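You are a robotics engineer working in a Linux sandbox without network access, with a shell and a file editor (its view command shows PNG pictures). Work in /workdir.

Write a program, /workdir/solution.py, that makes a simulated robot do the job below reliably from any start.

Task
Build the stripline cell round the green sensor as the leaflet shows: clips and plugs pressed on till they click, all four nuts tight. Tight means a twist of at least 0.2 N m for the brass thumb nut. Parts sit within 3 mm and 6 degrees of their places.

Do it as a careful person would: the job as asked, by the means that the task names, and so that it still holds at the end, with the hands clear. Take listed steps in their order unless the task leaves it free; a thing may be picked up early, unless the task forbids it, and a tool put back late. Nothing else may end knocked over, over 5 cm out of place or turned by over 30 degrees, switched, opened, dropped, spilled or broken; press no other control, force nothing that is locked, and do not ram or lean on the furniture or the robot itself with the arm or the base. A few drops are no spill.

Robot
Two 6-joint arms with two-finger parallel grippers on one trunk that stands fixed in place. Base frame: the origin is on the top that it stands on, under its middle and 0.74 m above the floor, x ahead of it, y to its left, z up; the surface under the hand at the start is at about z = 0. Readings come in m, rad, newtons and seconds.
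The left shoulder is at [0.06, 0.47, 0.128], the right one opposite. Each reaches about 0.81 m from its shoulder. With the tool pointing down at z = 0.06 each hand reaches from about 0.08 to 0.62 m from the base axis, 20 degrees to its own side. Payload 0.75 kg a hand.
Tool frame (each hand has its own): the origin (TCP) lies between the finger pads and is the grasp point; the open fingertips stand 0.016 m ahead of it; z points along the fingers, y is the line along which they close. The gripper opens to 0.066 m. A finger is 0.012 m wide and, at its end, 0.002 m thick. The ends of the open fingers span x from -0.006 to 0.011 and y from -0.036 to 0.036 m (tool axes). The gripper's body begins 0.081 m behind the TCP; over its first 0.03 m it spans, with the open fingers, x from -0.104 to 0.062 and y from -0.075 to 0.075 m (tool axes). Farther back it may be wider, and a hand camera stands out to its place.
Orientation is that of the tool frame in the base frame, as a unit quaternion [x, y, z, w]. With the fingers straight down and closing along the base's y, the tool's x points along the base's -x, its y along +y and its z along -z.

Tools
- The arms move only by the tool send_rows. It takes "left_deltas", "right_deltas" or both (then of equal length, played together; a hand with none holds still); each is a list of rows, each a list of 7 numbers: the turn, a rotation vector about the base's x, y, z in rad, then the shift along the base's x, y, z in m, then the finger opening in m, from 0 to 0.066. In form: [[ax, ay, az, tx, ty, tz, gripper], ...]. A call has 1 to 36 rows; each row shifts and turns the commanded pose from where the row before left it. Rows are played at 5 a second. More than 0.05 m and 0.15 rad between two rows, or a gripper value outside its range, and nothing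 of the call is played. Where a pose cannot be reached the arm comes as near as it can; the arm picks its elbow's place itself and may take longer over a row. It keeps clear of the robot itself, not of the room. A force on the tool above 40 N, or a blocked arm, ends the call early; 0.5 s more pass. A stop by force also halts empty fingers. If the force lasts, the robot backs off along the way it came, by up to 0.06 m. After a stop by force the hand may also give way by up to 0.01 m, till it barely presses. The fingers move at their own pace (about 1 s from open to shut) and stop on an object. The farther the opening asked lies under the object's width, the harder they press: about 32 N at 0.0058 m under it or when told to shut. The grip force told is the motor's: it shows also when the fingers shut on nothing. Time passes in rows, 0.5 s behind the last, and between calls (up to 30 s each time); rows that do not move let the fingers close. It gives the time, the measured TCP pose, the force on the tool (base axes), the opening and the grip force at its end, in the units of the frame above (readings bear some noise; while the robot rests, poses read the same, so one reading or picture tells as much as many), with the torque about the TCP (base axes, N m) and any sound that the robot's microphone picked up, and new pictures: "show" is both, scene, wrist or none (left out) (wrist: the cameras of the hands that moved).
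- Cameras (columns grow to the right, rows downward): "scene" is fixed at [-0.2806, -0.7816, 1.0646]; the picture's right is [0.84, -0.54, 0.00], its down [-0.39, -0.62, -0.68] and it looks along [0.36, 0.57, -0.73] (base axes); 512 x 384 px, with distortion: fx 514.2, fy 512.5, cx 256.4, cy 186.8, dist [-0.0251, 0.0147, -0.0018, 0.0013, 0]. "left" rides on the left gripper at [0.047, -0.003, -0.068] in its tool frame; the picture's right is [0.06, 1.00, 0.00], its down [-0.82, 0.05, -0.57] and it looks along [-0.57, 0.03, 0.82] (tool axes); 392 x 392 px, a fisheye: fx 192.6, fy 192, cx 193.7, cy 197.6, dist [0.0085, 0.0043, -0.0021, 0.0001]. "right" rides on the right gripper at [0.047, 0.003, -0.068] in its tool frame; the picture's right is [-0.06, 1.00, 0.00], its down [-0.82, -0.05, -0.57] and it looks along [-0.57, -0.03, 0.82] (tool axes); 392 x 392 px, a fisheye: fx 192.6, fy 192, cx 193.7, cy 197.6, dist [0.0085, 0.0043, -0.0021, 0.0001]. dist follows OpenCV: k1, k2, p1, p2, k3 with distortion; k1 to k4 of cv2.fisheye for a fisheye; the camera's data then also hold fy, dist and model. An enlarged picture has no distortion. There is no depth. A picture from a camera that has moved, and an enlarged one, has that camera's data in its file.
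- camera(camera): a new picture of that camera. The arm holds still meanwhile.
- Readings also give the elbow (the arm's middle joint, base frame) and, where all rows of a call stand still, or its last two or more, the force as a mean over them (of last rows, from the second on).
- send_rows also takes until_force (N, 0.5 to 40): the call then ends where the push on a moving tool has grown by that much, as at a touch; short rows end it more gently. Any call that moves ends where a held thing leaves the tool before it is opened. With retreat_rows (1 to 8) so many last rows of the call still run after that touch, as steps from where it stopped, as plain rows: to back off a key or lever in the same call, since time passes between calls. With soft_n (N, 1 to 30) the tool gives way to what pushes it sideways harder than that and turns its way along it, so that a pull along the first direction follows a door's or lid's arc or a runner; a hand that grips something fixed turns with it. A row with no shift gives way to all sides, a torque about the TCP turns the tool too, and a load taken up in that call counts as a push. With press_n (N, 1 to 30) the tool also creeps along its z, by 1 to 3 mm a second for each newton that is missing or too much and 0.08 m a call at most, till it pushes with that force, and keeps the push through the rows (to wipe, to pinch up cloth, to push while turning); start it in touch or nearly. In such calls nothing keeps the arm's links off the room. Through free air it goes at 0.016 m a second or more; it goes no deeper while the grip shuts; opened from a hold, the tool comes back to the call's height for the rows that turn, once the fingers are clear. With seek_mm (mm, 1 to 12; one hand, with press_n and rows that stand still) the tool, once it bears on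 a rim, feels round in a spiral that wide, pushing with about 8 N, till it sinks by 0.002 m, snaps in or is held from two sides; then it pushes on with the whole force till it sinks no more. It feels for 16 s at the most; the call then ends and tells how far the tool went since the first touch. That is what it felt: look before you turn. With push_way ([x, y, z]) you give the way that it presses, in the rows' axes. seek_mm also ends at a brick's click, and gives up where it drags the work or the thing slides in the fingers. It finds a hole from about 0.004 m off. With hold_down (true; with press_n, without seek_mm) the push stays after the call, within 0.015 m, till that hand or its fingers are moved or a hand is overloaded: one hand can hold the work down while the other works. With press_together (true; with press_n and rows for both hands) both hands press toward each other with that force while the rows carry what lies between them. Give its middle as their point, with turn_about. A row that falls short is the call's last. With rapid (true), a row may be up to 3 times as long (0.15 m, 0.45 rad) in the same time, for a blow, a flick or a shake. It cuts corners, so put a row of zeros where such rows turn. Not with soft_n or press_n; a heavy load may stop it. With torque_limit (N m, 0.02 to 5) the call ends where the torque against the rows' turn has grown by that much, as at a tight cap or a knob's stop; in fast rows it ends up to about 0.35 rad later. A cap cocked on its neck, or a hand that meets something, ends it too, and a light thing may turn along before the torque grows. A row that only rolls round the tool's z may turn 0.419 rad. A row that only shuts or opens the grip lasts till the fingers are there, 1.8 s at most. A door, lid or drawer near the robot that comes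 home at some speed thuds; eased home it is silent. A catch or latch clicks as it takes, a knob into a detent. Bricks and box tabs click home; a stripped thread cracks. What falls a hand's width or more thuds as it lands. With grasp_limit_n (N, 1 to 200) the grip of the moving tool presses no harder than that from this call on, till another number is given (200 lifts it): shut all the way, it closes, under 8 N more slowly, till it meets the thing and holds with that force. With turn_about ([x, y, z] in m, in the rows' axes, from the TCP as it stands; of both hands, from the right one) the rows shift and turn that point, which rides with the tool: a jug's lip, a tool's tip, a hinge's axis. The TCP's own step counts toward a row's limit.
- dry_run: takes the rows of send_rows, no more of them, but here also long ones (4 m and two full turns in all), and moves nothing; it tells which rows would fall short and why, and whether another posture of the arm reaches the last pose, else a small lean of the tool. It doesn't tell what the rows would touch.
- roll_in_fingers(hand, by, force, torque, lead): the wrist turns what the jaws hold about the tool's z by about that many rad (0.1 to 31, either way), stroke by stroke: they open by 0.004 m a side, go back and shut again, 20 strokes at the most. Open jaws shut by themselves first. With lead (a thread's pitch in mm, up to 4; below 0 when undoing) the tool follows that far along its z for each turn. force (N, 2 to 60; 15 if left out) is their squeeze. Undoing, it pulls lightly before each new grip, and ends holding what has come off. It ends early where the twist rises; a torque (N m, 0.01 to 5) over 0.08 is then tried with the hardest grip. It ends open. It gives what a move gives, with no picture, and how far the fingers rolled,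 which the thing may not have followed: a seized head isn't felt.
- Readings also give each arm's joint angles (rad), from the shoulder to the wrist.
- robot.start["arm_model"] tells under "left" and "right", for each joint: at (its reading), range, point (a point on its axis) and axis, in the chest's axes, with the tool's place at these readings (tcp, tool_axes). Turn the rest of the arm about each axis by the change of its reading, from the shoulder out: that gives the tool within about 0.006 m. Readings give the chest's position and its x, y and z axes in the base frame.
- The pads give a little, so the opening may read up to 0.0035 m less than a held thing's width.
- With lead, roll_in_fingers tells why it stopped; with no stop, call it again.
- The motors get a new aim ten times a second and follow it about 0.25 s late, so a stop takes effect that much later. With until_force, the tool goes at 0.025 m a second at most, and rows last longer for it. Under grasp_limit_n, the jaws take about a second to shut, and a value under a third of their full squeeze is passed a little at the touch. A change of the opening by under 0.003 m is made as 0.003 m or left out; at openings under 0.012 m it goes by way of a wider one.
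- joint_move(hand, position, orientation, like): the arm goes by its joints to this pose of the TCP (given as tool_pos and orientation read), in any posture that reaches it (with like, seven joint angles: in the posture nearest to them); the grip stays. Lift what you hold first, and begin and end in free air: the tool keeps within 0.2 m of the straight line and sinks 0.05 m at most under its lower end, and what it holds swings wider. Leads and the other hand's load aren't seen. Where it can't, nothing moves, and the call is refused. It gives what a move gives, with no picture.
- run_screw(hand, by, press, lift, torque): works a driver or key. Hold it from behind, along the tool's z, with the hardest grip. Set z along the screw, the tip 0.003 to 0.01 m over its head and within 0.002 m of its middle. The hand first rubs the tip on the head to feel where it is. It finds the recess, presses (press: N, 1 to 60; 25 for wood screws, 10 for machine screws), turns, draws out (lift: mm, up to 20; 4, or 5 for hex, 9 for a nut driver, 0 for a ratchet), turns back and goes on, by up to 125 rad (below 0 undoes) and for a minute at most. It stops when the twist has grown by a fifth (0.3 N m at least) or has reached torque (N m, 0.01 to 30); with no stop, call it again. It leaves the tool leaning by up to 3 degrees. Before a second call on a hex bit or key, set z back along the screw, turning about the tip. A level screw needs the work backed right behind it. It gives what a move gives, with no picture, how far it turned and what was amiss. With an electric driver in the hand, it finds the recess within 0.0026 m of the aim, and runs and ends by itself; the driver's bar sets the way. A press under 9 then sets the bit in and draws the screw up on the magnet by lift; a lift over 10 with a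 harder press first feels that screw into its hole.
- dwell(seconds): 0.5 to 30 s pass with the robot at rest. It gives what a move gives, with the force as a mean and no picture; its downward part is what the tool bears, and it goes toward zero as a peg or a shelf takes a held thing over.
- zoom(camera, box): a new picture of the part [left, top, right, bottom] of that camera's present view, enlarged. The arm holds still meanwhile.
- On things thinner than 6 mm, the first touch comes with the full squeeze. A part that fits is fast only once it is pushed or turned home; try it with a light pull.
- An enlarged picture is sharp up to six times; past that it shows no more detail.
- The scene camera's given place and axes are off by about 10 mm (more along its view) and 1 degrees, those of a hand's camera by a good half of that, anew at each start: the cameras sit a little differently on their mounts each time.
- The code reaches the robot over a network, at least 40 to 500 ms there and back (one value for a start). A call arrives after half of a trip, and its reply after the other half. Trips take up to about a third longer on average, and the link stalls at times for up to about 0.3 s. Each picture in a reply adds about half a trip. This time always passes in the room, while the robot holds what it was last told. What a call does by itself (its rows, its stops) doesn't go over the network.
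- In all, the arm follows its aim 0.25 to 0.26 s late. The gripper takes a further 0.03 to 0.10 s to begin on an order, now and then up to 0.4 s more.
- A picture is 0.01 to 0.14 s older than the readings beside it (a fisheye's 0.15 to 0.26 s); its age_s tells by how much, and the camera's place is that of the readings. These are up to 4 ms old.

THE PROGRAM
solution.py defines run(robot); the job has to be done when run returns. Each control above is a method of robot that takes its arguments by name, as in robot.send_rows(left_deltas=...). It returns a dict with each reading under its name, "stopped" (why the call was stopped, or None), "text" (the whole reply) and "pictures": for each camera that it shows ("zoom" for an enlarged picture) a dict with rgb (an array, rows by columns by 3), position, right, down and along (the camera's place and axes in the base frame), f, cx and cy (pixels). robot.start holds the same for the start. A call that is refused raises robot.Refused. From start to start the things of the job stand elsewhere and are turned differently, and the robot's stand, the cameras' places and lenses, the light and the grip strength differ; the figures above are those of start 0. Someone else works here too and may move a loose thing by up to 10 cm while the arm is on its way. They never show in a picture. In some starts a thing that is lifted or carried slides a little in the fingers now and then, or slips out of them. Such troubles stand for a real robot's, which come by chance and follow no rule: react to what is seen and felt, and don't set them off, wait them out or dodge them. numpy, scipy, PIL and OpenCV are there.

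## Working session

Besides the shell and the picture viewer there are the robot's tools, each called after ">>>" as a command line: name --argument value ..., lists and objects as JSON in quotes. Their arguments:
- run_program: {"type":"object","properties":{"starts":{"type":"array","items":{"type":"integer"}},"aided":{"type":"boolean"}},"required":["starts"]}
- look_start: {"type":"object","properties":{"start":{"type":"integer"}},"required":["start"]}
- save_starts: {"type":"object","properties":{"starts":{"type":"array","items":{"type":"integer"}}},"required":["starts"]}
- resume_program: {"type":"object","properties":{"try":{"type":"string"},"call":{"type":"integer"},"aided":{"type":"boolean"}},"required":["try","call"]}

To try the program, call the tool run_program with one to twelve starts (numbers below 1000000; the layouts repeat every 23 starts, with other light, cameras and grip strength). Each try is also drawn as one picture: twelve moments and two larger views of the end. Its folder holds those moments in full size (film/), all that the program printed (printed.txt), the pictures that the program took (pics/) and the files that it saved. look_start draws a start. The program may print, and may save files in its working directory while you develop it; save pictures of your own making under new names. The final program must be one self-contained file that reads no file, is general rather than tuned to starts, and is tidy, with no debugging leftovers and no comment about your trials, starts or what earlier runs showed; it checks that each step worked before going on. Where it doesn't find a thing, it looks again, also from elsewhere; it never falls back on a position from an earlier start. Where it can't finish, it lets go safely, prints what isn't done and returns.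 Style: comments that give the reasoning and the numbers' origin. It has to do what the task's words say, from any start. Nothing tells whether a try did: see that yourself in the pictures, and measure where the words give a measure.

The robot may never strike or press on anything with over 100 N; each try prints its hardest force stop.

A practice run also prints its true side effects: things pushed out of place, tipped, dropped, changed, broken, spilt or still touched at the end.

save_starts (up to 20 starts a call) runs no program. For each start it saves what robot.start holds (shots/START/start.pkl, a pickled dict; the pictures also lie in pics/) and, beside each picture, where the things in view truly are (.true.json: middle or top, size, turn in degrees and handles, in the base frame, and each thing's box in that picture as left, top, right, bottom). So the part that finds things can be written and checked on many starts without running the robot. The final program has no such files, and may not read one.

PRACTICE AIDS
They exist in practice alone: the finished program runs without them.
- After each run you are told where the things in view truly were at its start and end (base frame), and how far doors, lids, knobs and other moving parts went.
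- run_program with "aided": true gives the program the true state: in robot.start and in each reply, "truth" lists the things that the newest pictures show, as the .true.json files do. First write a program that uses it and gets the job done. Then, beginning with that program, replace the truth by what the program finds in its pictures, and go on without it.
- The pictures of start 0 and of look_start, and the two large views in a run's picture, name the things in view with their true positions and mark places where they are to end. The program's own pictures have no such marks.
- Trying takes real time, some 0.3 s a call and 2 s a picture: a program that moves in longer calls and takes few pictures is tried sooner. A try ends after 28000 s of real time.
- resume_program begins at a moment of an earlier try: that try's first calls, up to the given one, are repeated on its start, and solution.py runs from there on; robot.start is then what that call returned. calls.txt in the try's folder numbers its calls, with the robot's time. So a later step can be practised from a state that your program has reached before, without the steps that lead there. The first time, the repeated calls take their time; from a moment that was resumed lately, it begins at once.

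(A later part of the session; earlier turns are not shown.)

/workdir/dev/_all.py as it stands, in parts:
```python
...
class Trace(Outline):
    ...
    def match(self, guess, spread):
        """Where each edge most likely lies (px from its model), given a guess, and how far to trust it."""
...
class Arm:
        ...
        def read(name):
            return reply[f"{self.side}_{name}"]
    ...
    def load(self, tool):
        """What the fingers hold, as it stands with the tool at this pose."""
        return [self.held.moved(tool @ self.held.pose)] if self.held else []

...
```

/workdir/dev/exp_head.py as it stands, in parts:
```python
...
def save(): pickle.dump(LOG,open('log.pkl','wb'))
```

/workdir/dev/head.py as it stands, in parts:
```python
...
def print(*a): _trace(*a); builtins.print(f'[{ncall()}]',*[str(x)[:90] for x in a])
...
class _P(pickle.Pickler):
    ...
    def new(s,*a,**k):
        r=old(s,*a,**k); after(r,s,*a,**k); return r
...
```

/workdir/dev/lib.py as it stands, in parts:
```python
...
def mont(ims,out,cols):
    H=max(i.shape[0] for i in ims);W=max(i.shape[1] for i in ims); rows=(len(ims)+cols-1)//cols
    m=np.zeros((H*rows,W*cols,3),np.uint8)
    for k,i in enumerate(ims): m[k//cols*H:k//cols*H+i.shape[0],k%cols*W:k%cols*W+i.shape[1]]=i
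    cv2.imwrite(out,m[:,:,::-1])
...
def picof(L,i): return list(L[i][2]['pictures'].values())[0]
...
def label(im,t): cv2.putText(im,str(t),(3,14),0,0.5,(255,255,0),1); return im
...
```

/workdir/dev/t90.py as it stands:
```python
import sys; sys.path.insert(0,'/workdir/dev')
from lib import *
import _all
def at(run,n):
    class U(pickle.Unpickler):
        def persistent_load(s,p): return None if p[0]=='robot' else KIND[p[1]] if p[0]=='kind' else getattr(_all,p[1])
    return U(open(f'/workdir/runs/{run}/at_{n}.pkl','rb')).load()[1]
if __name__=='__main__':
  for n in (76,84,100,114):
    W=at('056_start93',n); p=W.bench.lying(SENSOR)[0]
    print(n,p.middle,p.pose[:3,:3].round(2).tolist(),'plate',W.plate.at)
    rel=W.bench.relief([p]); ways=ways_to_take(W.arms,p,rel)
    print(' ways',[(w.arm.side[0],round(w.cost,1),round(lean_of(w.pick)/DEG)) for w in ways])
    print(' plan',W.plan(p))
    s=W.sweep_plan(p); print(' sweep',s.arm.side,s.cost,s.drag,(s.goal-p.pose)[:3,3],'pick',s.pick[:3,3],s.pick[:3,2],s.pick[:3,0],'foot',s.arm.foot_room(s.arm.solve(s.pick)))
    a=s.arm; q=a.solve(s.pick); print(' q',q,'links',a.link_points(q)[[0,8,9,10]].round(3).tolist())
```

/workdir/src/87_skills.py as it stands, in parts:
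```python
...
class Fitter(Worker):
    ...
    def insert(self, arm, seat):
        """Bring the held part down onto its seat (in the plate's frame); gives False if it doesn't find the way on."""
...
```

>>> run_program --starts '[0,1,2,3,4,5,6,7,8,9,10,11]'

```text
start 0: the program ran to its end; ended at 363 s after 197 calls; force stops 0; side effects: none; picture: runs/063_start0/film.png
truly, at the start (base frame, m): pillar middle [0.289, 0.239, 0.044], turned 175.0 degrees; pillar middle [0.285, 0.188, 0.044], turned 175.0 degrees; pillar middle [0.237, 0.244, 0.044], turned 175.0 degrees; pillar middle [0.233, 0.192, 0.044], turned 175.0 degrees; white insulator middle [0.039, 0.205, 0.017], turned 103.0 degrees; white insulator middle [0.308, 0.131, 0.017], turned -150.0 degrees; green sensor middle [0.3, -0.399, 0.009], turned 24.0 degrees; copper strip middle [0.377, 0.123, 0.013], turned -83.0 degrees; cell roof middle [0.4, -0.018, 0.026], turned -84.0 degrees; brass thumb nut middle [0.055, -0.185, 0.009], turned -105.0 degrees; brass thumb nut middle [-0.076, -0.226, 0.009], turned -40.0 degrees; brass thumb nut middle [0.023, -0.124, 0.009], turned 72.0 degrees; brass thumb nut middle [0.334, -0.255, 0.009], turned -67.0 degrees; contact clip middle [0.343, 0.274, 0.008], turned 41.0 degrees; contact clip middle [0.301, 0.316, 0.008], turned 143.0 degrees; blue attenuator middle [0.419, -0.245, 0.009], turned -146.0 degrees
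truly, at the end (base frame, m): pillar middle [0.289, 0.24, 0.044], turned 175.0 degrees; pillar middle [0.285, 0.188, 0.044], turned 175.0 degrees; pillar middle [0.237, 0.244, 0.044], turned 175.0 degrees; pillar middle [0.233, 0.192, 0.044], turned 175.0 degrees; white insulator middle [0.185, -0.11, 0.029], turned 78.0 degrees; green sensor middle [0.185, -0.019, 0.021], turned 90.0 degrees; copper strip middle [0.185, -0.02, 0.047], turned -90.0 degrees; cell roof middle [0.397, -0.36, 0.014], turned -150.0 degrees; brass thumb nut middle [0.055, -0.185, 0.009], turned -105.0 degrees; brass thumb nut middle [-0.076, -0.226, 0.009], turned -40.0 degrees; brass thumb nut middle [0.023, -0.124, 0.009], turned 72.0 degrees; brass thumb nut middle [0.334, -0.255, 0.009], turned -67.0 degrees; contact clip middle [0.343, 0.274, 0.008], turned 41.0 degrees; contact clip middle [0.301, 0.316, 0.008], turned 143.0 degrees; blue attenuator middle [0.419, -0.245, 0.009], turned -146.0 degrees; red load middle [0.05, -0.292, 0.009], turned -10.0 degrees
[100] Trouble: the insulator is no longer where it was
[162] Trouble: dropped
[196] The cell is built.

start 1: the program ran to its end; ended at 1100 s after 513 calls; force stops 0; side effects: none; picture: runs/063_start1/film.png
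truly, at the start (base frame, m): pillar middle [0.386, 0.239, 0.044], turned 175.0 degrees; pillar middle [0.382, 0.187, 0.044], turned 175.0 degrees; pillar middle [0.334, 0.243, 0.044], turned 175.0 degrees; pillar middle [0.33, 0.191, 0.044], turned 175.0 degrees; white insulator middle [0.521, 0.109, 0.017], turned 115.0 degrees; white insulator middle [0.342, 0.344, 0.017], turned 37.0 degrees; green sensor middle [0.067, -0.294, 0.009], turned -16.0 degrees; copper strip middle [0.457, 0.115, 0.013], turned -90.0 degrees; cell roof middle [0.469, -0.118, 0.026], turned -87.0 degrees; brass thumb nut middle [0.412, -0.262, 0.009], turned -84.0 degrees; brass thumb nut middle [0.347, -0.357, 0.009], turned -26.0 degrees; brass thumb nut middle [0.227, -0.226, 0.017], turned 180.0 degrees; brass thumb nut middle [0.479, -0.298, 0.009], turned -114.0 degrees; contact clip middle [0.255, 0.304, 0.008], turned 100.0 degrees; contact clip middle [0.167, 0.324, 0.008], turned 15.0 degrees; blue attenuator middle [0.252, -0.276, 0.033], turned 53.0 degrees
truly, at the end (base frame, m): pillar middle [0.386, 0.239, 0.044], turned 175.0 degrees; pillar middle [0.382, 0.187, 0.044], turned 175.0 degrees; pillar middle [0.334, 0.243, 0.044], turned 175.0 degrees; pillar middle [0.33, 0.191, 0.044], turned 175.0 degrees; white insulator middle [0.284, -0.11, 0.029], turned 171.0 degrees; white insulator middle [0.284, 0.071, 0.029], turned 22.0 degrees; green sensor middle [0.283, -0.019, 0.021], turned 90.0 degrees; copper strip middle [0.32, 0.064, 0.031], turned -89.0 degrees; cell roof middle [0.469, -0.118, 0.026], turned -87.0 degrees; brass thumb nut middle [0.412, -0.262, 0.009], turned -84.0 degrees; brass thumb nut middle [0.347, -0.357, 0.009], turned -26.0 degrees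; brass thumb nut middle [0.227, -0.226, 0.017], turned 180.0 degrees; brass thumb nut middle [0.479, -0.298, 0.009], turned -114.0 degrees; contact clip middle [0.255, 0.304, 0.008], turned 100.0 degrees; contact clip middle [0.167, 0.324, 0.008], turned 15.0 degrees; blue attenuator middle [0.252, -0.276, 0.033], turned 53.0 degrees
[146] Trouble: dropped
[198] Trouble: no strip is to be seen
[247] Trouble: no strip is to be seen
[300] Trouble: no strip is to be seen
[313] Trouble: the strip is no longer where it was
[325] Trouble: the strip is no longer where it was
[354] Trouble: the strip lay where it couldn't be taken
[379] Trouble: the strip lay where it couldn't be taken
[402] Trouble: the strip lay where it couldn't be taken
[428] Trouble: the strip lay where it couldn't be taken
[455] Trouble: the strip lay where it couldn't be taken
[473] Trouble: the strip looks different from each side
[490] Trouble: the strip lay where it couldn't be taken
[510] Trouble: the strip looks different from each side
[512] Not done: strip

start 2: the program ran to its end; ended at 1088 s after 526 calls; force stops 0; side effects: none; picture: runs/063_start2/film.png
truly, at the start (base frame, m): pillar middle [0.383, 0.279, 0.044], turned -174.0 degrees; pillar middle [0.389, 0.228, 0.044], turned -174.0 degrees; pillar middle [0.332, 0.274, 0.044], turned -174.0 degrees; pillar middle [0.337, 0.222, 0.044], turned -174.0 degrees; white insulator middle [0.157, 0.169, 0.017], turned -71.0 degrees; white insulator middle [0.466, 0.285, 0.017], turned 24.0 degrees; green sensor middle [0.498, -0.322, 0.009], turned -76.0 degrees; copper strip middle [0.474, 0.108, 0.013], turned -87.0 degrees; cell roof middle [0.498, -0.117, 0.026], turned 91.0 degrees; brass thumb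 nut middle [0.427, -0.392, 0.009], turned 47.0 degrees; brass thumb nut middle [0.309, -0.367, 0.009], turned 64.0 degrees; brass thumb nut middle [0.393, -0.185, 0.009], turned -63.0 degrees; brass thumb nut middle [0.178, -0.4, 0.009], turned 73.0 degrees; contact clip middle [0.402, 0.101, 0.008], turned 120.0 degrees; contact clip middle [0.401, 0.058, 0.008], turned -167.0 degrees; blue attenuator middle [0.156, -0.31, 0.009], turned -115.0 degrees
truly, at the end (base frame, m): pillar middle [0.383, 0.279, 0.044], turned -174.0 degrees; pillar middle [0.389, 0.228, 0.044], turned -174.0 degrees; pillar middle [0.332, 0.274, 0.044], turned -174.0 degrees; pillar middle [0.337, 0.222, 0.044], turned -174.0 degrees; white insulator middle [0.285, -0.11, 0.029], turned 78.0 degrees; white insulator middle [0.285, 0.07, 0.029], turned 10.0 degrees; green sensor middle [0.285, -0.02, 0.021], turned -89.0 degrees; copper strip middle [0.318, 0.003, 0.024], turned -87.0 degrees; cell roof middle [0.498, -0.117, 0.026], turned 91.0 degrees; brass thumb nut middle [0.427, -0.392, 0.009], turned 47.0 degrees; brass thumb nut middle [0.309, -0.367, 0.009], turned 64.0 degrees; brass thumb nut middle [0.393, -0.185, 0.009], turned -63.0 degrees; brass thumb nut middle [0.178, -0.4, 0.009], turned 73.0 degrees; contact clip middle [0.402, 0.101, 0.008], turned 120.0 degrees; contact clip middle [0.401, 0.058, 0.008], turned -167.0 degrees; blue attenuator middle [0.156, -0.31, 0.009], turned -115.0 degrees
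[133] Trouble: dropped
[158] Trouble: the strip lay where it couldn't be taken
[187] Trouble: the strip lay where it couldn't be taken
[221] Trouble: the strip lay where it couldn't be taken
[250] Trouble: the strip lay where it couldn't be taken
[288] Trouble: the strip lay where it couldn't be taken
[320] Trouble: the strip lay where it couldn't be taken
[341] Trouble: the strip is no longer where it was
[373] Trouble: the strip lay where it couldn't be taken
[403] Trouble: the strip lay where it couldn't be taken
[433] Trouble: the strip lay where it couldn't be taken
[461] Trouble: the strip lay where it couldn't be taken
[491] Trouble: the strip lay where it couldn't be taken
[523] Trouble: the strip lay where it couldn't be taken
[525] Not done: strip

start 3: the program ran to its end; ended at 1136 s after 509 calls; force stops 0; side effects: none; picture: runs/063_start3/film.png
truly, at the start (base frame, m): pillar middle [0.39, 0.248, 0.044], turned 176.0 degrees; pillar middle [0.386, 0.196, 0.044], turned 176.0 degrees; pillar middle [0.338, 0.252, 0.044], turned 176.0 degrees; pillar middle [0.334, 0.2, 0.044], turned 176.0 degrees; white insulator middle [0.061, 0.158, 0.017], turned -33.0 degrees; white insulator middle [0.201, 0.326, 0.017], turned 30.0 degrees; green sensor middle [0.263, -0.404, 0.009], turned 0.0 degrees; copper strip middle [0.492, 0.129, 0.013], turned -102.0 degrees; cell roof middle [0.475, -0.109, 0.026], turned -92.0 degrees; brass thumb nut middle [0.431, -0.315, 0.009], turned 41.0 degrees; brass thumb nut middle [0.247, -0.25, 0.017], turned -19.0 degrees; brass thumb nut middle [0.426, -0.37, 0.009], turned -89.0 degrees; brass thumb nut middle [0.139, -0.191, 0.009], turned -165.0 degrees; contact clip middle [0.106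, 0.243, 0.008], turned -86.0 degrees; contact clip middle [0.434, 0.338, 0.008], turned 78.0 degrees; blue attenuator middle [0.067, -0.234, 0.009], turned 36.0 degrees
truly, at the end (base frame, m): pillar middle [0.39, 0.248, 0.044], turned 176.0 degrees; pillar middle [0.338, 0.252, 0.044], turned 176.0 degrees; pillar middle [0.334, 0.2, 0.044], turned 176.0 degrees; white insulator middle [0.285, 0.07, 0.029], turned -24.0 degrees; white insulator middle [0.285, -0.11, 0.029], turned 168.0 degrees; green sensor middle [0.286, -0.019, 0.021], turned 90.0 degrees; copper strip middle [0.319, 0.06, 0.024], turned -102.0 degrees; cell roof middle [0.475, -0.109, 0.026], turned -92.0 degrees; brass thumb nut middle [0.431, -0.315, 0.009], turned 41.0 degrees; brass thumb nut middle [0.247, -0.25, 0.017], turned -19.0 degrees; brass thumb nut middle [0.426, -0.37, 0.009], turned -89.0 degrees; brass thumb nut middle [0.139, -0.191, 0.009], turned -165.0 degrees; contact clip middle [0.106, 0.243, 0.008], turned -86.0 degrees; contact clip middle [0.434, 0.338, 0.008], turned 78.0 degrees; blue attenuator middle [0.067, -0.234, 0.009], turned 36.0 degrees; red load middle [0.12, -0.274, 0.009], turned -84.0 degrees
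[74] Trouble: the insulator is no longer where it was
[145] Trouble: dropped
[173] Trouble: the strip lay where it couldn't be taken
[204] Trouble: the strip lay where it couldn't be taken
[231] Trouble: the strip lay where it couldn't be taken
[257] Trouble: the strip lay where it couldn't be taken
[285] Trouble: the strip lay where it couldn't be taken
[312] Trouble: the strip lay where it couldn't be taken
[343] Trouble: the strip lay where it couldn't be taken
[376] Trouble: the strip lay where it couldn't be taken
[401] Trouble: the strip lay where it couldn't be taken
[430] Trouble: the strip lay where it couldn't be taken
[458] Trouble: the strip lay where it couldn't be taken
[482] Trouble: the strip lay where it couldn't be taken
[506] Trouble: the strip lay where it couldn't be taken
[508] Not done: strip

start 4: the program ran to its end; ended at 333 s after 161 calls; force stops 0; side effects: none; picture: runs/063_start4/film.png
truly, at the start (base frame, m): pillar middle [0.378, 0.243, 0.044], turned -179.0 degrees; pillar middle [0.379, 0.191, 0.044], turned -179.0 degrees; pillar middle [0.326, 0.242, 0.044], turned -179.0 degrees; pillar middle [0.327, 0.19, 0.044], turned -179.0 degrees; white insulator middle [0.327, 0.328, 0.017], turned 120.0 degrees; white insulator middle [0.153, -0.036, 0.017], turned -74.0 degrees; green sensor middle [0.419, -0.269, 0.009], turned -41.0 degrees; copper strip middle [0.466, 0.117, 0.013], turned -97.0 degrees; cell roof middle [0.461, -0.109, 0.026], turned -93.0 degrees; brass thumb nut middle [0.315, -0.413, 0.009], turned 67.0 degrees; brass thumb nut middle [0.301, -0.324, 0.009], turned -109.0 degrees; brass thumb nut middle [0.473, -0.341, 0.009], turned -130.0 degrees; brass thumb nut middle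 [0.148, -0.23, 0.017], turned 23.0 degrees; contact clip middle [0.386, 0.312, 0.008], turned -125.0 degrees; contact clip middle [0.273, 0.32, 0.008], turned -67.0 degrees; blue attenuator middle [0.081, -0.026, 0.009], turned 69.0 degrees
truly, at the end (base frame, m): pillar middle [0.378, 0.243, 0.044], turned -179.0 degrees; pillar middle [0.379, 0.191, 0.044], turned -179.0 degrees; pillar middle [0.326, 0.242, 0.044], turned -179.0 degrees; pillar middle [0.327, 0.19, 0.044], turned -179.0 degrees; white insulator middle [0.285, 0.07, 0.029], turned 117.0 degrees; white insulator middle [0.285, -0.11, 0.029], turned -103.0 degrees; green sensor middle [0.284, -0.021, 0.021], turned -90.0 degrees; copper strip middle [0.284, -0.02, 0.047], turned -90.0 degrees; cell roof middle [0.461, -0.109, 0.026], turned -93.0 degrees; brass thumb nut middle [0.315, -0.413, 0.009], turned 67.0 degrees; brass thumb nut middle [0.301, -0.324, 0.009], turned -109.0 degrees; brass thumb nut middle [0.473, -0.341, 0.009], turned -130.0 degrees; brass thumb nut middle [0.148, -0.23, 0.017], turned 23.0 degrees; blue attenuator middle [0.081, -0.026, 0.009], turned 69.0 degrees; red load middle [0.153, -0.147, 0.009], turned -49.0 degrees; coaxial plug holder middle [0.35, -0.27, 0.007], turned -90.0 degrees
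[150] Trouble: dropped
[159] The cell is built.

start 5: the program ran to its end; ended at 1126 s after 514 calls; force stops 0; side effects: none; picture: runs/063_start5/film.png
truly, at the start (base frame, m): pillar middle [0.358, 0.241, 0.044], turned 177.0 degrees; pillar middle [0.355, 0.189, 0.044], turned 177.0 degrees; pillar middle [0.306, 0.244, 0.044], turned 177.0 degrees; pillar middle [0.303, 0.192, 0.044], turned 177.0 degrees; white insulator middle [0.446, 0.241, 0.017], turned 63.0 degrees; white insulator middle [0.079, 0.278, 0.017], turned -163.0 degrees; green sensor middle [0.376, -0.427, 0.009], turned 115.0 degrees; copper strip middle [0.466, 0.073, 0.013], turned -90.0 degrees; cell roof middle [0.468, -0.189, 0.025], turned 87.0 degrees; brass thumb nut middle [0.146, -0.16, 0.009], turned 0.0 degrees; brass thumb nut middle [0.179, -0.26, 0.012], turned 84.0 degrees; brass thumb nut middle [0.06, -0.135, 0.009], turned -54.0 degrees; brass thumb nut middle [0.247, -0.336, 0.012], turned 0.0 degrees; contact clip middle [0.39, 0.01, 0.008], turned 85.0 degrees; contact clip middle [0.114, -0.037, 0.008], turned -138.0 degrees; blue attenuator middle [0.099, -0.3, 0.009], turned -96.0 degrees
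truly, at the end (base frame, m): pillar middle [0.358, 0.241, 0.044], turned 177.0 degrees; pillar middle [0.355, 0.189, 0.044], turned 177.0 degrees; pillar middle [0.306, 0.244, 0.044], turned 177.0 degrees; pillar middle [0.303, 0.192, 0.044], turned 177.0 degrees; white insulator middle [0.285, 0.07, 0.029], turned 72.0 degrees; white insulator middle [0.285, -0.111, 0.029], turned 47.0 degrees; green sensor middle [0.284, -0.02, 0.021], turned 90.0 degrees; copper strip middle [0.317, 0.002, 0.024], turned -87.0 degrees; cell roof middle [0.468, -0.189, 0.025], turned 87.0 degrees; brass thumb nut middle [0.146, -0.16, 0.009], turned 0.0 degrees; brass thumb nut middle [0.179, -0.26, 0.012], turned 84.0 degrees; brass thumb nut middle [0.06, -0.135, 0.009], turned -54.0 degrees; brass thumb nut middle [0.247, -0.336, 0.012], turned 0.0 degrees; contact clip middle [0.39, 0.01, 0.008], turned 85.0 degrees; contact clip middle [0.114, -0.037, 0.008], turned -138.0 degrees; blue attenuator middle [0.099, -0.3, 0.009], turned -96.0 degrees
[46] Trouble: the sensor is no longer where it was
[141] Trouble: dropped
[172] Trouble: the strip lay where it couldn't be taken
[200] Trouble: the strip lay where it couldn't be taken
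[230] Trouble: the strip lay where it couldn't be taken
[258] Trouble: the strip lay where it couldn't be taken
[285] Trouble: the strip lay where it couldn't be taken
[317] Trouble: the strip lay where it couldn't be taken
[351] Trouble: the strip lay where it couldn't be taken
[379] Trouble: the strip lay where it couldn't be taken
[406] Trouble: the strip lay where it couldn't be taken
[432] Trouble: the strip lay where it couldn't be taken
[457] Trouble: the strip lay where it couldn't be taken
[483] Trouble: the strip lay where it couldn't be taken
[511] Trouble: the strip lay where it couldn't be taken
[513] Not done: strip

start 6: the program ran to its end; ended at 1701 s after 755 calls; force stops 0; side effects: none; picture: runs/063_start6/film.png
truly, at the start (base frame, m): pillar middle [0.379, 0.249, 0.044], turned -177.0 degrees; pillar middle [0.382, 0.198, 0.044], turned -177.0 degrees; pillar middle [0.327, 0.247, 0.044], turned -177.0 degrees; pillar middle [0.33, 0.195, 0.044], turned -177.0 degrees; white insulator middle [0.398, 0.34, 0.017], turned -78.0 degrees; white insulator middle [0.52, 0.018, 0.017], turned -165.0 degrees; green sensor middle [0.426, -0.249, 0.009], turned -101.0 degrees; copper strip middle [0.457, 0.115, 0.013], turned -90.0 degrees; cell roof middle [0.502, 0.156, 0.024], turned 88.0 degrees; brass thumb nut middle [0.496, -0.156, 0.009], turned 24.0 degrees; brass thumb nut middle [0.194, -0.379, 0.009], turned -22.0 degrees; brass thumb nut middle [0.492, -0.319, 0.009], turned 71.0 degrees; brass thumb nut middle [0.183, -0.268, 0.012], turned -103.0 degrees; contact clip middle [0.153, 0.285, 0.008], turned 3.0 degrees; contact clip middle [0.3, 0.307, 0.008], turned 179.0 degrees; blue attenuator middle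 [0.119, -0.037, 0.009], turned -159.0 degrees
truly, at the end (base frame, m): pillar middle [0.379, 0.249, 0.044], turned -177.0 degrees; pillar middle [0.382, 0.198, 0.044], turned -177.0 degrees; pillar middle [0.327, 0.247, 0.044], turned -177.0 degrees; pillar middle [0.33, 0.195, 0.044], turned -177.0 degrees; white insulator middle [0.285, 0.07, 0.029], turned -78.0 degrees; white insulator middle [0.285, -0.11, 0.029], turned -122.0 degrees; green sensor middle [0.284, -0.019, 0.021], turned -90.0 degrees; copper strip middle [0.304, 0.077, 0.032], turned -78.0 degrees; cell roof middle [0.496, 0.319, 0.014], turned 150.0 degrees; brass thumb nut middle [0.496, -0.156, 0.009], turned 24.0 degrees; brass thumb nut middle [0.194, -0.379, 0.009], turned -22.0 degrees; brass thumb nut middle [0.492, -0.319, 0.009], turned 71.0 degrees; brass thumb nut middle [0.183, -0.268, 0.012], turned -103.0 degrees; contact clip middle [0.153, 0.285, 0.008], turned 3.0 degrees; contact clip middle [0.3, 0.307, 0.008], turned 179.0 degrees; blue attenuator middle [0.119, -0.037, 0.009], turned -159.0 degrees
[198] Trouble: dropped
[227] Trouble: the strip lay where it couldn't be taken
[258] Trouble: the strip lay where it couldn't be taken
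[291] Trouble: the strip lay where it couldn't be taken
[312] Trouble: the strip lay where it couldn't be taken
[340] Trouble: the strip lay where it couldn't be taken
[391] Trouble: no strip is to be seen
[441] Trouble: no strip is to be seen
[493] Trouble: no strip is to be seen
[545] Trouble: no strip is to be seen
[597] Trouble: no strip is to be seen
[649] Trouble: no strip is to be seen
[701] Trouble: no strip is to be seen
[753] Trouble: no strip is to be seen
[754] Not done: strip

start 7: the program ran to its end; ended at 789 s after 376 calls; force stops 0; side effects: none; picture: runs/063_start7/film.png
truly, at the start (base frame, m): pillar middle [0.378, 0.256, 0.044], turned 180.0 degrees; pillar middle [0.378, 0.204, 0.044], turned 180.0 degrees; pillar middle [0.326, 0.256, 0.044], turned 180.0 degrees; pillar middle [0.326, 0.204, 0.044], turned 180.0 degrees; white insulator middle [0.112, 0.222, 0.017], turned -40.0 degrees; white insulator middle [0.157, 0.246, 0.017], turned 151.0 degrees; green sensor middle [0.55, -0.274, 0.009], turned 158.0 degrees; copper strip middle [0.509, 0.123, 0.013], turned -92.0 degrees; cell roof middle [0.492, -0.117, 0.026], turned -81.0 degrees; brass thumb nut middle [0.033, -0.246, 0.009], turned -169.0 degrees; brass thumb nut middle [0.472, -0.361, 0.009], turned 147.0 degrees; brass thumb nut middle [0.257, -0.422, 0.009], turned 98.0 degrees; brass thumb nut middle [0.121, -0.096, 0.009], turned -100.0 degrees; contact clip middle [0.439, 0.31, 0.008], turned -3.0 degrees; contact clip middle [0.207, 0.306, 0.008], turned 45.0 degrees; blue attenuator middle [0.115, -0.304, 0.009], turned 41.0 degrees
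truly, at the end (base frame, m): pillar middle [0.378, 0.256, 0.044], turned 180.0 degrees; pillar middle [0.378, 0.204, 0.044], turned 180.0 degrees; pillar middle [0.326, 0.256, 0.044], turned 180.0 degrees; pillar middle [0.326, 0.204, 0.044], turned 180.0 degrees; white insulator middle [0.286, 0.07, 0.029], turned 104.0 degrees; white insulator middle [0.286, -0.11, 0.029], turned -46.0 degrees; green sensor middle [0.287, -0.02, 0.021], turned -90.0 degrees; copper strip middle [0.308, 0.017, 0.029], turned -109.0 degrees; cell roof middle [0.492, -0.117, 0.026], turned -81.0 degrees; brass thumb nut middle [0.033, -0.246, 0.009], turned -169.0 degrees; brass thumb nut middle [0.472, -0.361, 0.009], turned 147.0 degrees; brass thumb nut middle [0.257, -0.422, 0.009], turned 98.0 degrees; brass thumb nut middle [0.121, -0.096, 0.009], turned -100.0 degrees; blue attenuator middle [0.115, -0.304, 0.009], turned 41.0 degrees; red load middle [0.452, -0.301, 0.009], turned 122.0 degrees; coaxial plug holder middle [0.35, -0.27, 0.007], turned -90.0 degrees
[133] Trouble: dropped
[157] Trouble: the strip lay where it couldn't be taken
[183] Trouble: the strip lay where it couldn't be taken
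[208] Trouble: the strip lay where it couldn't be taken
[230] Trouble: the strip looks different from each side
[252] Trouble: the strip lay where it couldn't be taken
[271] Trouble: the strip looks different from each side
[274] Trouble: the left arm can't get where it is sent
[278] Trouble: the right arm can't get where it is sent
[293] Trouble: the fingers did not get the strip
[317] Trouble: the strip lay where it couldn't be taken
[330] Trouble: the strip lies where it can't be taken
[346] Trouble: the strip lay where it couldn't be taken
[373] Trouble: the strip lay where it couldn't be taken
[375] Not done: strip

start 8: the program ran to its end; ended at 429 s after 239 calls; force stops 0; side effects: none; picture: runs/063_start8/film.png
truly, at the start (base frame, m): pillar middle [0.383, 0.238, 0.044], turned 174.0 degrees; pillar middle [0.377, 0.187, 0.044], turned 174.0 degrees; pillar middle [0.331, 0.243, 0.044], turned 174.0 degrees; pillar middle [0.326, 0.192, 0.044], turned 174.0 degrees; white insulator middle [0.098, 0.157, 0.017], turned 26.0 degrees; white insulator middle [0.399, 0.339, 0.017], turned 48.0 degrees; green sensor middle [0.437, -0.401, 0.009], turned -58.0 degrees; copper strip middle [0.458, 0.163, 0.013], turned -94.0 degrees; cell roof middle [0.465, -0.115, 0.026], turned -90.0 degrees; brass thumb nut middle [0.428, -0.274, 0.009], turned 105.0 degrees; brass thumb nut middle [0.298, -0.375, 0.009], turned 145.0 degrees; brass thumb nut middle [0.515, -0.282, 0.009], turned -116.0 degrees; brass thumb nut middle [0.074, -0.154, 0.009], turned 77.0 degrees; contact clip middle [0.396, 0.058, 0.008], turned 153.0 degrees; contact clip middle [0.538, 0.022, 0.008], turned -67.0 degrees; blue attenuator middle [0.103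, -0.086, 0.009], turned -166.0 degrees
truly, at the end (base frame, m): pillar middle [0.383, 0.24, 0.044], turned 174.0 degrees; pillar middle [0.378, 0.188, 0.044], turned 174.0 degrees; pillar middle [0.331, 0.245, 0.044], turned 174.0 degrees; pillar middle [0.326, 0.193, 0.044], turned 172.0 degrees; white insulator middle [0.284, -0.111, 0.029], turned 38.0 degrees; white insulator middle [0.283, 0.068, 0.029], turned 57.0 degrees; copper strip middle [0.283, -0.022, 0.047], turned -90.0 degrees; cell roof middle [0.465, -0.115, 0.026], turned -90.0 degrees; brass thumb nut middle [0.428, -0.274, 0.009], turned 105.0 degrees; brass thumb nut middle [0.298, -0.375, 0.009], turned 145.0 degrees; brass thumb nut middle [0.515, -0.282, 0.009], turned -116.0 degrees; brass thumb nut middle [0.074, -0.154, 0.009], turned 77.0 degrees; contact clip middle [0.396, 0.058, 0.008], turned 153.0 degrees; contact clip middle [0.538, 0.022, 0.008], turned -67.0 degrees; blue attenuator middle [0.103, -0.086, 0.009], turned -166.0 degrees; red load middle [0.287, -0.433, 0.009], turned -153.0 degrees
[134] Trouble: dropped
[156] Trouble: the left arm stopped: stopped in row 4 (left hand): the held thing left the tool;
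[179] Trouble: the fingers did not get the strip
[202] Trouble: the left arm stopped: stopped in row 5 (left hand): the held thing left the tool;
[238] The cell is built.

start 9: the program ran to its end; ended at 318 s after 163 calls; force stops 0; side effects: none; picture: runs/063_start9/film.png
truly, at the start (base frame, m): pillar middle [0.385, 0.258, 0.044], turned 179.0 degrees; pillar middle [0.384, 0.206, 0.044], turned 179.0 degrees; pillar middle [0.333, 0.259, 0.044], turned 179.0 degrees; pillar middle [0.332, 0.207, 0.044], turned 179.0 degrees; white insulator middle [0.222, 0.315, 0.017], turned -34.0 degrees; white insulator middle [0.229, 0.376, 0.017], turned 50.0 degrees; green sensor middle [0.3, -0.365, 0.009], turned -27.0 degrees; copper strip middle [0.482, 0.114, 0.013], turned -95.0 degrees; cell roof middle [0.501, -0.121, 0.026], turned 92.0 degrees; brass thumb nut middle [0.534, -0.32, 0.009], turned 29.0 degrees; brass thumb nut middle [0.206, -0.39, 0.009], turned 170.0 degrees; brass thumb nut middle [0.063, -0.276, 0.009], turned -157.0 degrees; brass thumb nut middle [0.096, -0.047, 0.009], turned 36.0 degrees; contact clip middle [0.181, 0.051, 0.008], turned 49.0 degrees; contact clip middle [0.142, 0.137, 0.008], turned -62.0 degrees; blue attenuator middle [0.121, -0.11, 0.009], turned 2.0 degrees
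truly, at the end (base frame, m): pillar middle [0.385, 0.258, 0.044], turned 179.0 degrees; pillar middle [0.384, 0.206, 0.044], turned 179.0 degrees; pillar middle [0.333, 0.259, 0.044], turned 179.0 degrees; pillar middle [0.332, 0.207, 0.044], turned 179.0 degrees; white insulator middle [0.285, -0.11, 0.029], turned 70.0 degrees; green sensor middle [0.285, -0.02, 0.021], turned 90.0 degrees; copper strip middle [0.285, -0.02, 0.047], turned -90.0 degrees; cell roof middle [0.501, -0.121, 0.026], turned 92.0 degrees; brass thumb nut middle [0.534, -0.32, 0.009], turned 29.0 degrees; brass thumb nut middle [0.206, -0.39, 0.009], turned 170.0 degrees; brass thumb nut middle [0.063, -0.276, 0.009], turned -157.0 degrees; brass thumb nut middle [0.096, -0.047, 0.009], turned 36.0 degrees; contact clip middle [0.181, 0.051, 0.008], turned 49.0 degrees; contact clip middle [0.142, 0.137, 0.008], turned -62.0 degrees; blue attenuator middle [0.121, -0.11, 0.009], turned 2.0 degrees; red load middle [0.413, 0.071, 0.009], turned -50.0 degrees
[131] Trouble: dropped
[162] The cell is built.

start 10: the program ran to its end; ended at 874 s after 457 calls; force stops 0; side effects: none; picture: runs/063_start10/film.png
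truly, at the start (base frame, m): pillar middle [0.372, 0.245, 0.044], turned 180.0 degrees; pillar middle [0.371, 0.193, 0.044], turned 180.0 degrees; pillar middle [0.32, 0.246, 0.044], turned 180.0 degrees; pillar middle [0.319, 0.194, 0.044], turned 180.0 degrees; white insulator middle [0.322, 0.301, 0.017], turned -173.0 degrees; white insulator middle [0.125, 0.279, 0.017], turned 83.0 degrees; green sensor middle [0.451, -0.209, 0.009], turned -75.0 degrees; copper strip middle [0.459, 0.159, 0.013], turned -88.0 degrees; cell roof middle [0.486, -0.042, 0.026], turned 82.0 degrees; brass thumb nut middle [0.468, -0.357, 0.009], turned 0.0 degrees; brass thumb nut middle [0.128, -0.17, 0.017], turned -175.0 degrees; brass thumb nut middle [0.277, -0.296, 0.009], turned 74.0 degrees; brass thumb nut middle [0.129, -0.284, 0.009], turned 68.0 degrees; contact clip middle [0.394, 0.355, 0.008], turned 129.0 degrees; contact clip middle [0.145, 0.191, 0.008], turned -142.0 degrees; blue attenuator middle [0.518, -0.189, 0.009], turned 171.0 degrees
truly, at the end (base frame, m): pillar middle [0.372, 0.245, 0.044], turned 180.0 degrees; pillar middle [0.371, 0.193, 0.044], turned 180.0 degrees; pillar middle [0.32, 0.246, 0.044], turned 180.0 degrees; pillar middle [0.319, 0.194, 0.044], turned 180.0 degrees; white insulator middle [0.285, 0.069, 0.029], turned 156.0 degrees; white insulator middle [0.285, -0.111, 0.029], turned -82.0 degrees; green sensor middle [0.285, -0.02, 0.021], turned -89.0 degrees; copper strip middle [0.316, 0.043, 0.025], turned -101.0 degrees; cell roof middle [0.546, -0.413, 0.014], turned 61.0 degrees; brass thumb nut middle [0.468, -0.357, 0.009], turned 0.0 degrees; brass thumb nut middle [0.128, -0.17, 0.017], turned -175.0 degrees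; brass thumb nut middle [0.277, -0.296, 0.009], turned 74.0 degrees; brass thumb nut middle [0.129, -0.284, 0.009], turned 68.0 degrees; contact clip middle [0.394, 0.355, 0.008], turned 129.0 degrees; contact clip middle [0.145, 0.191, 0.008], turned -142.0 degrees; blue attenuator middle [0.518, -0.189, 0.009], turned 171.0 degrees
[168] Trouble: dropped
[189] Trouble: the strip lay where it couldn't be taken
[210] Trouble: the strip lay where it couldn't be taken
[230] Trouble: the strip lay where it couldn't be taken
[255] Trouble: the strip lay where it couldn't be taken
[276] Trouble: the strip lay where it couldn't be taken
[302] Trouble: the strip lay where it couldn't be taken
[325] Trouble: the strip lay where it couldn't be taken
[345] Trouble: the strip lay where it couldn't be taken
[367] Trouble: the strip lay where it couldn't be taken
[390] Trouble: the strip lay where it couldn't be taken
[412] Trouble: the strip lay where it couldn't be taken
[434] Trouble: the strip lay where it couldn't be taken
[454] Trouble: the strip lay where it couldn't be taken
[456] Not done: strip

start 11: the program ran to its end; ended at 984 s after 437 calls; force stops 1, the hardest at 40 N; side effects: none; picture: runs/063_start11/film.png
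truly, at the start (base frame, m): pillar middle [0.372, 0.266, 0.044], turned -173.0 degrees; pillar middle [0.378, 0.215, 0.044], turned -173.0 degrees; pillar middle [0.32, 0.26, 0.044], turned -173.0 degrees; pillar middle [0.326, 0.209, 0.044], turned -173.0 degrees; white insulator middle [0.59, 0.195, 0.017], turned -78.0 degrees; white insulator middle [0.395, 0.039, 0.017], turned 67.0 degrees; green sensor middle [0.314, -0.373, 0.009], turned -96.0 degrees; copper strip middle [0.457, 0.115, 0.013], turned -90.0 degrees; cell roof middle [0.459, -0.108, 0.026], turned -88.0 degrees; brass thumb nut middle [0.523, -0.306, 0.009], turned -83.0 degrees; brass thumb nut middle [0.158, -0.002, 0.009], turned 34.0 degrees; brass thumb nut middle [0.201, -0.335, 0.012], turned 179.0 degrees; brass thumb nut middle [0.068, -0.186, 0.009], turned -85.0 degrees; contact clip middle [0.235, 0.202, 0.016], turned -56.0 degrees; contact clip middle [0.115, 0.233, 0.008], turned 7.0 degrees; blue attenuator middle [0.049, -0.306, 0.009], turned -20.0 degrees
truly, at the end (base frame, m): pillar middle [0.378, 0.215, 0.044], turned -173.0 degrees; pillar middle [0.326, 0.209, 0.044], turned -173.0 degrees; white insulator middle [0.285, 0.071, 0.029], turned -165.0 degrees; white insulator middle [0.285, -0.11, 0.029], turned 171.0 degrees; green sensor middle [0.284, -0.019, 0.021], turned -90.0 degrees; copper strip middle [0.316, -0.01, 0.024], turned -90.0 degrees; cell roof middle [0.459, -0.108, 0.026], turned -88.0 degrees; brass thumb nut middle [0.523, -0.306, 0.009], turned -83.0 degrees; brass thumb nut middle [0.158, -0.002, 0.009], turned 34.0 degrees; brass thumb nut middle [0.201, -0.335, 0.012], turned 179.0 degrees; brass thumb nut middle [0.068, -0.186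, 0.009], turned -85.0 degrees; contact clip middle [0.235, 0.202, 0.016], turned -56.0 degrees; contact clip middle [0.115, 0.233, 0.008], turned 7.0 degrees; blue attenuator middle [0.049, -0.306, 0.009], turned -20.0 degrees; red load middle [0.131, -0.068, 0.009], turned 173.0 degrees; coaxial plug holder middle [0.35, -0.27, 0.007], turned -90.0 degrees
[142] Trouble: dropped
[158] Trouble: a finger landed on the strip
[167] Trouble: a finger landed on the strip
[187] Trouble: the strip lay where it couldn't be taken
[212] Trouble: the left arm stopped: stopped in row 3 (left hand): the force on the tool passed 
[217] Trouble: the strip lies where it can't be taken
[238] Trouble: the strip lay where it couldn't be taken
[266] Trouble: the strip lay where it couldn't be taken
[293] Trouble: the strip lay where it couldn't be taken
[321] Trouble: the strip lay where it couldn't be taken
[345] Trouble: the strip lay where it couldn't be taken
[377] Trouble: the strip lay where it couldn't be taken
[407] Trouble: the strip lay where it couldn't be taken
[434] Trouble: the strip lay where it couldn't be taken
[436] Not done: strip
```

```bash
cd /workdir && cat > tmp/a3.py <<'EOF'
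import sys; sys.path.insert(0,'/workdir/dev')
from t90 import *
import glob,re,os
from PIL import Image,ImageDraw
np.set_printoptions(precision=1,suppress=True,linewidth=160)
ims=[]
for s in (1,2,3,5,6,7,10,11):
    run=f'063_start{s}'
    L=open(f'runs/{run}/trace.txt').read().split('\n')
    i=[k for k,l in enumerate(L) if 'DROP' in l][0]
    print(s,L[i]); 
    seen=[int(re.match(r'\[(\d+)\]',l)[1]) for l in L[i:] if 'seen strip' in l]
    n=seen[0] if s!=1 else seen[0]
    fs=sorted(glob.glob(f'runs/{run}/pics/*.png'))
    log=pickle.load(open(f'runs/{run}/log.pkl','rb'))
    for c in (n,seen[min(1,len(seen)-1)]):
        name,k,r=log[c-1]
        pic=list(r['pictures'].values())[0]
        rgb=pic.get('rgb')
        if rgb is None: print(pic.keys()); continue
        im=Image.fromarray(np.array(rgb)).crop((46,0,346,300)).resize((420,420),Image.LANCZOS); ImageDraw.Draw(im).text((3,3),f'{s} {c}',fill=(255,255,0)); ims.append(im)
M=Image.new('RGB',(420*4,420*4))
for i,im in enumerate(ims): M.paste(im,(420*(i%4),420*(i//4)))
M.save('tmp/m.png')
EOF
python tmp/a3.py; cat dev/shw.py | head -20
```

```text
1 [144] DROP [0.02, 0.087, 0.166]
# python dev/shw.py RUN CALL0 CALL1 [cols] [size]: montage of the pictures taken in those calls (program numbering)
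import sys; sys.path.insert(0,'/workdir/dev')
from lib import *
run=sys.argv[1]; a,b=int(sys.argv[2]),int(sys.argv[3]); cols=int(sys.argv[4]) if len(sys.argv)>4 else 4; size=int(sys.argv[5]) if len(sys.argv)>5 else 392
L=load(run); n=len(open(f'/workdir/runs/{run}/calls.txt').read().strip().split('\n')); last=int(open(f'/workdir/runs/{run}/calls.txt').read().strip().split('\n')[-1].split()[0]); base=last-(len(L)-1)
ims=[label(cv2.resize(picof(L,i)['rgb'],(size,size),interpolation=cv2.INTER_AREA),f'{i+base} {L[i][0]}') for i in range(1,len(L)) if a<=i+base<=b and L[i][2].get('pictures')]
mont(ims,'/workdir/tmp/m.png',cols); print(len(ims))Traceback (most recent call last):
  File "/workdir/tmp/a3.py", line 18, in <module>
    pic=list(r['pictures'].values())[0]
        ~~~~~~~~~~~~~~~~~~~~~~~~~~~~^^^
IndexError: list index out of range
```

```bash
cd /workdir && cat > dev/shs.py <<'EOF'
# python dev/shs.py RUNNO STARTS(comma) PATTERN N: the first N pictures at trace lines that match, after the drop
import sys; sys.path.insert(0,'/workdir/dev')
from lib import *
import re
ims=[]; N=int(sys.argv[4])
for s in sys.argv[2].split(','):
    run=f'{sys.argv[1]}_start{s}'
    T=open(f'/workdir/runs/{run}/trace.txt').read().split('\n')
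    i=([k for k,l in enumerate(T) if 'DROP' in l]+[0])[0]
    print(s,T[i])
    seen=[int(re.match(r'\[(\d+)\]',l)[1]) for l in T[i:] if sys.argv[3] in l and l.startswith('[')]
    L=load(run)
    for c in (seen+seen[-1:]*N)[:N]:
        while not L[c][2].get('pictures'): c-=1
        ims.append(label(cv2.resize(picof(L,c)['rgb'][:300,46:346],(400,400),interpolation=cv2.INTER_CUBIC),f'{s} {c}'))
mont(ims,'/workdir/tmp/m.png',4)
EOF
python dev/shs.py 063 1,2,3,5,6,7,10,11 'seen strip' 2
```

```text
1 [144] DROP [0.02, 0.087, 0.166]
2 [131] DROP [0.028, 0.05, 0.143]
3 [143] DROP [0.034, 0.078, 0.16]
5 [139] DROP [0.011, 0.024, 0.133]
6 [196] DROP [0.046, 0.111, 0.164]
7 [131] DROP [0.029, 0.052, 0.149]
10 [166] DROP [0.025, 0.056, 0.15]
11 [140] DROP [0.012, 0.024, 0.134]
```

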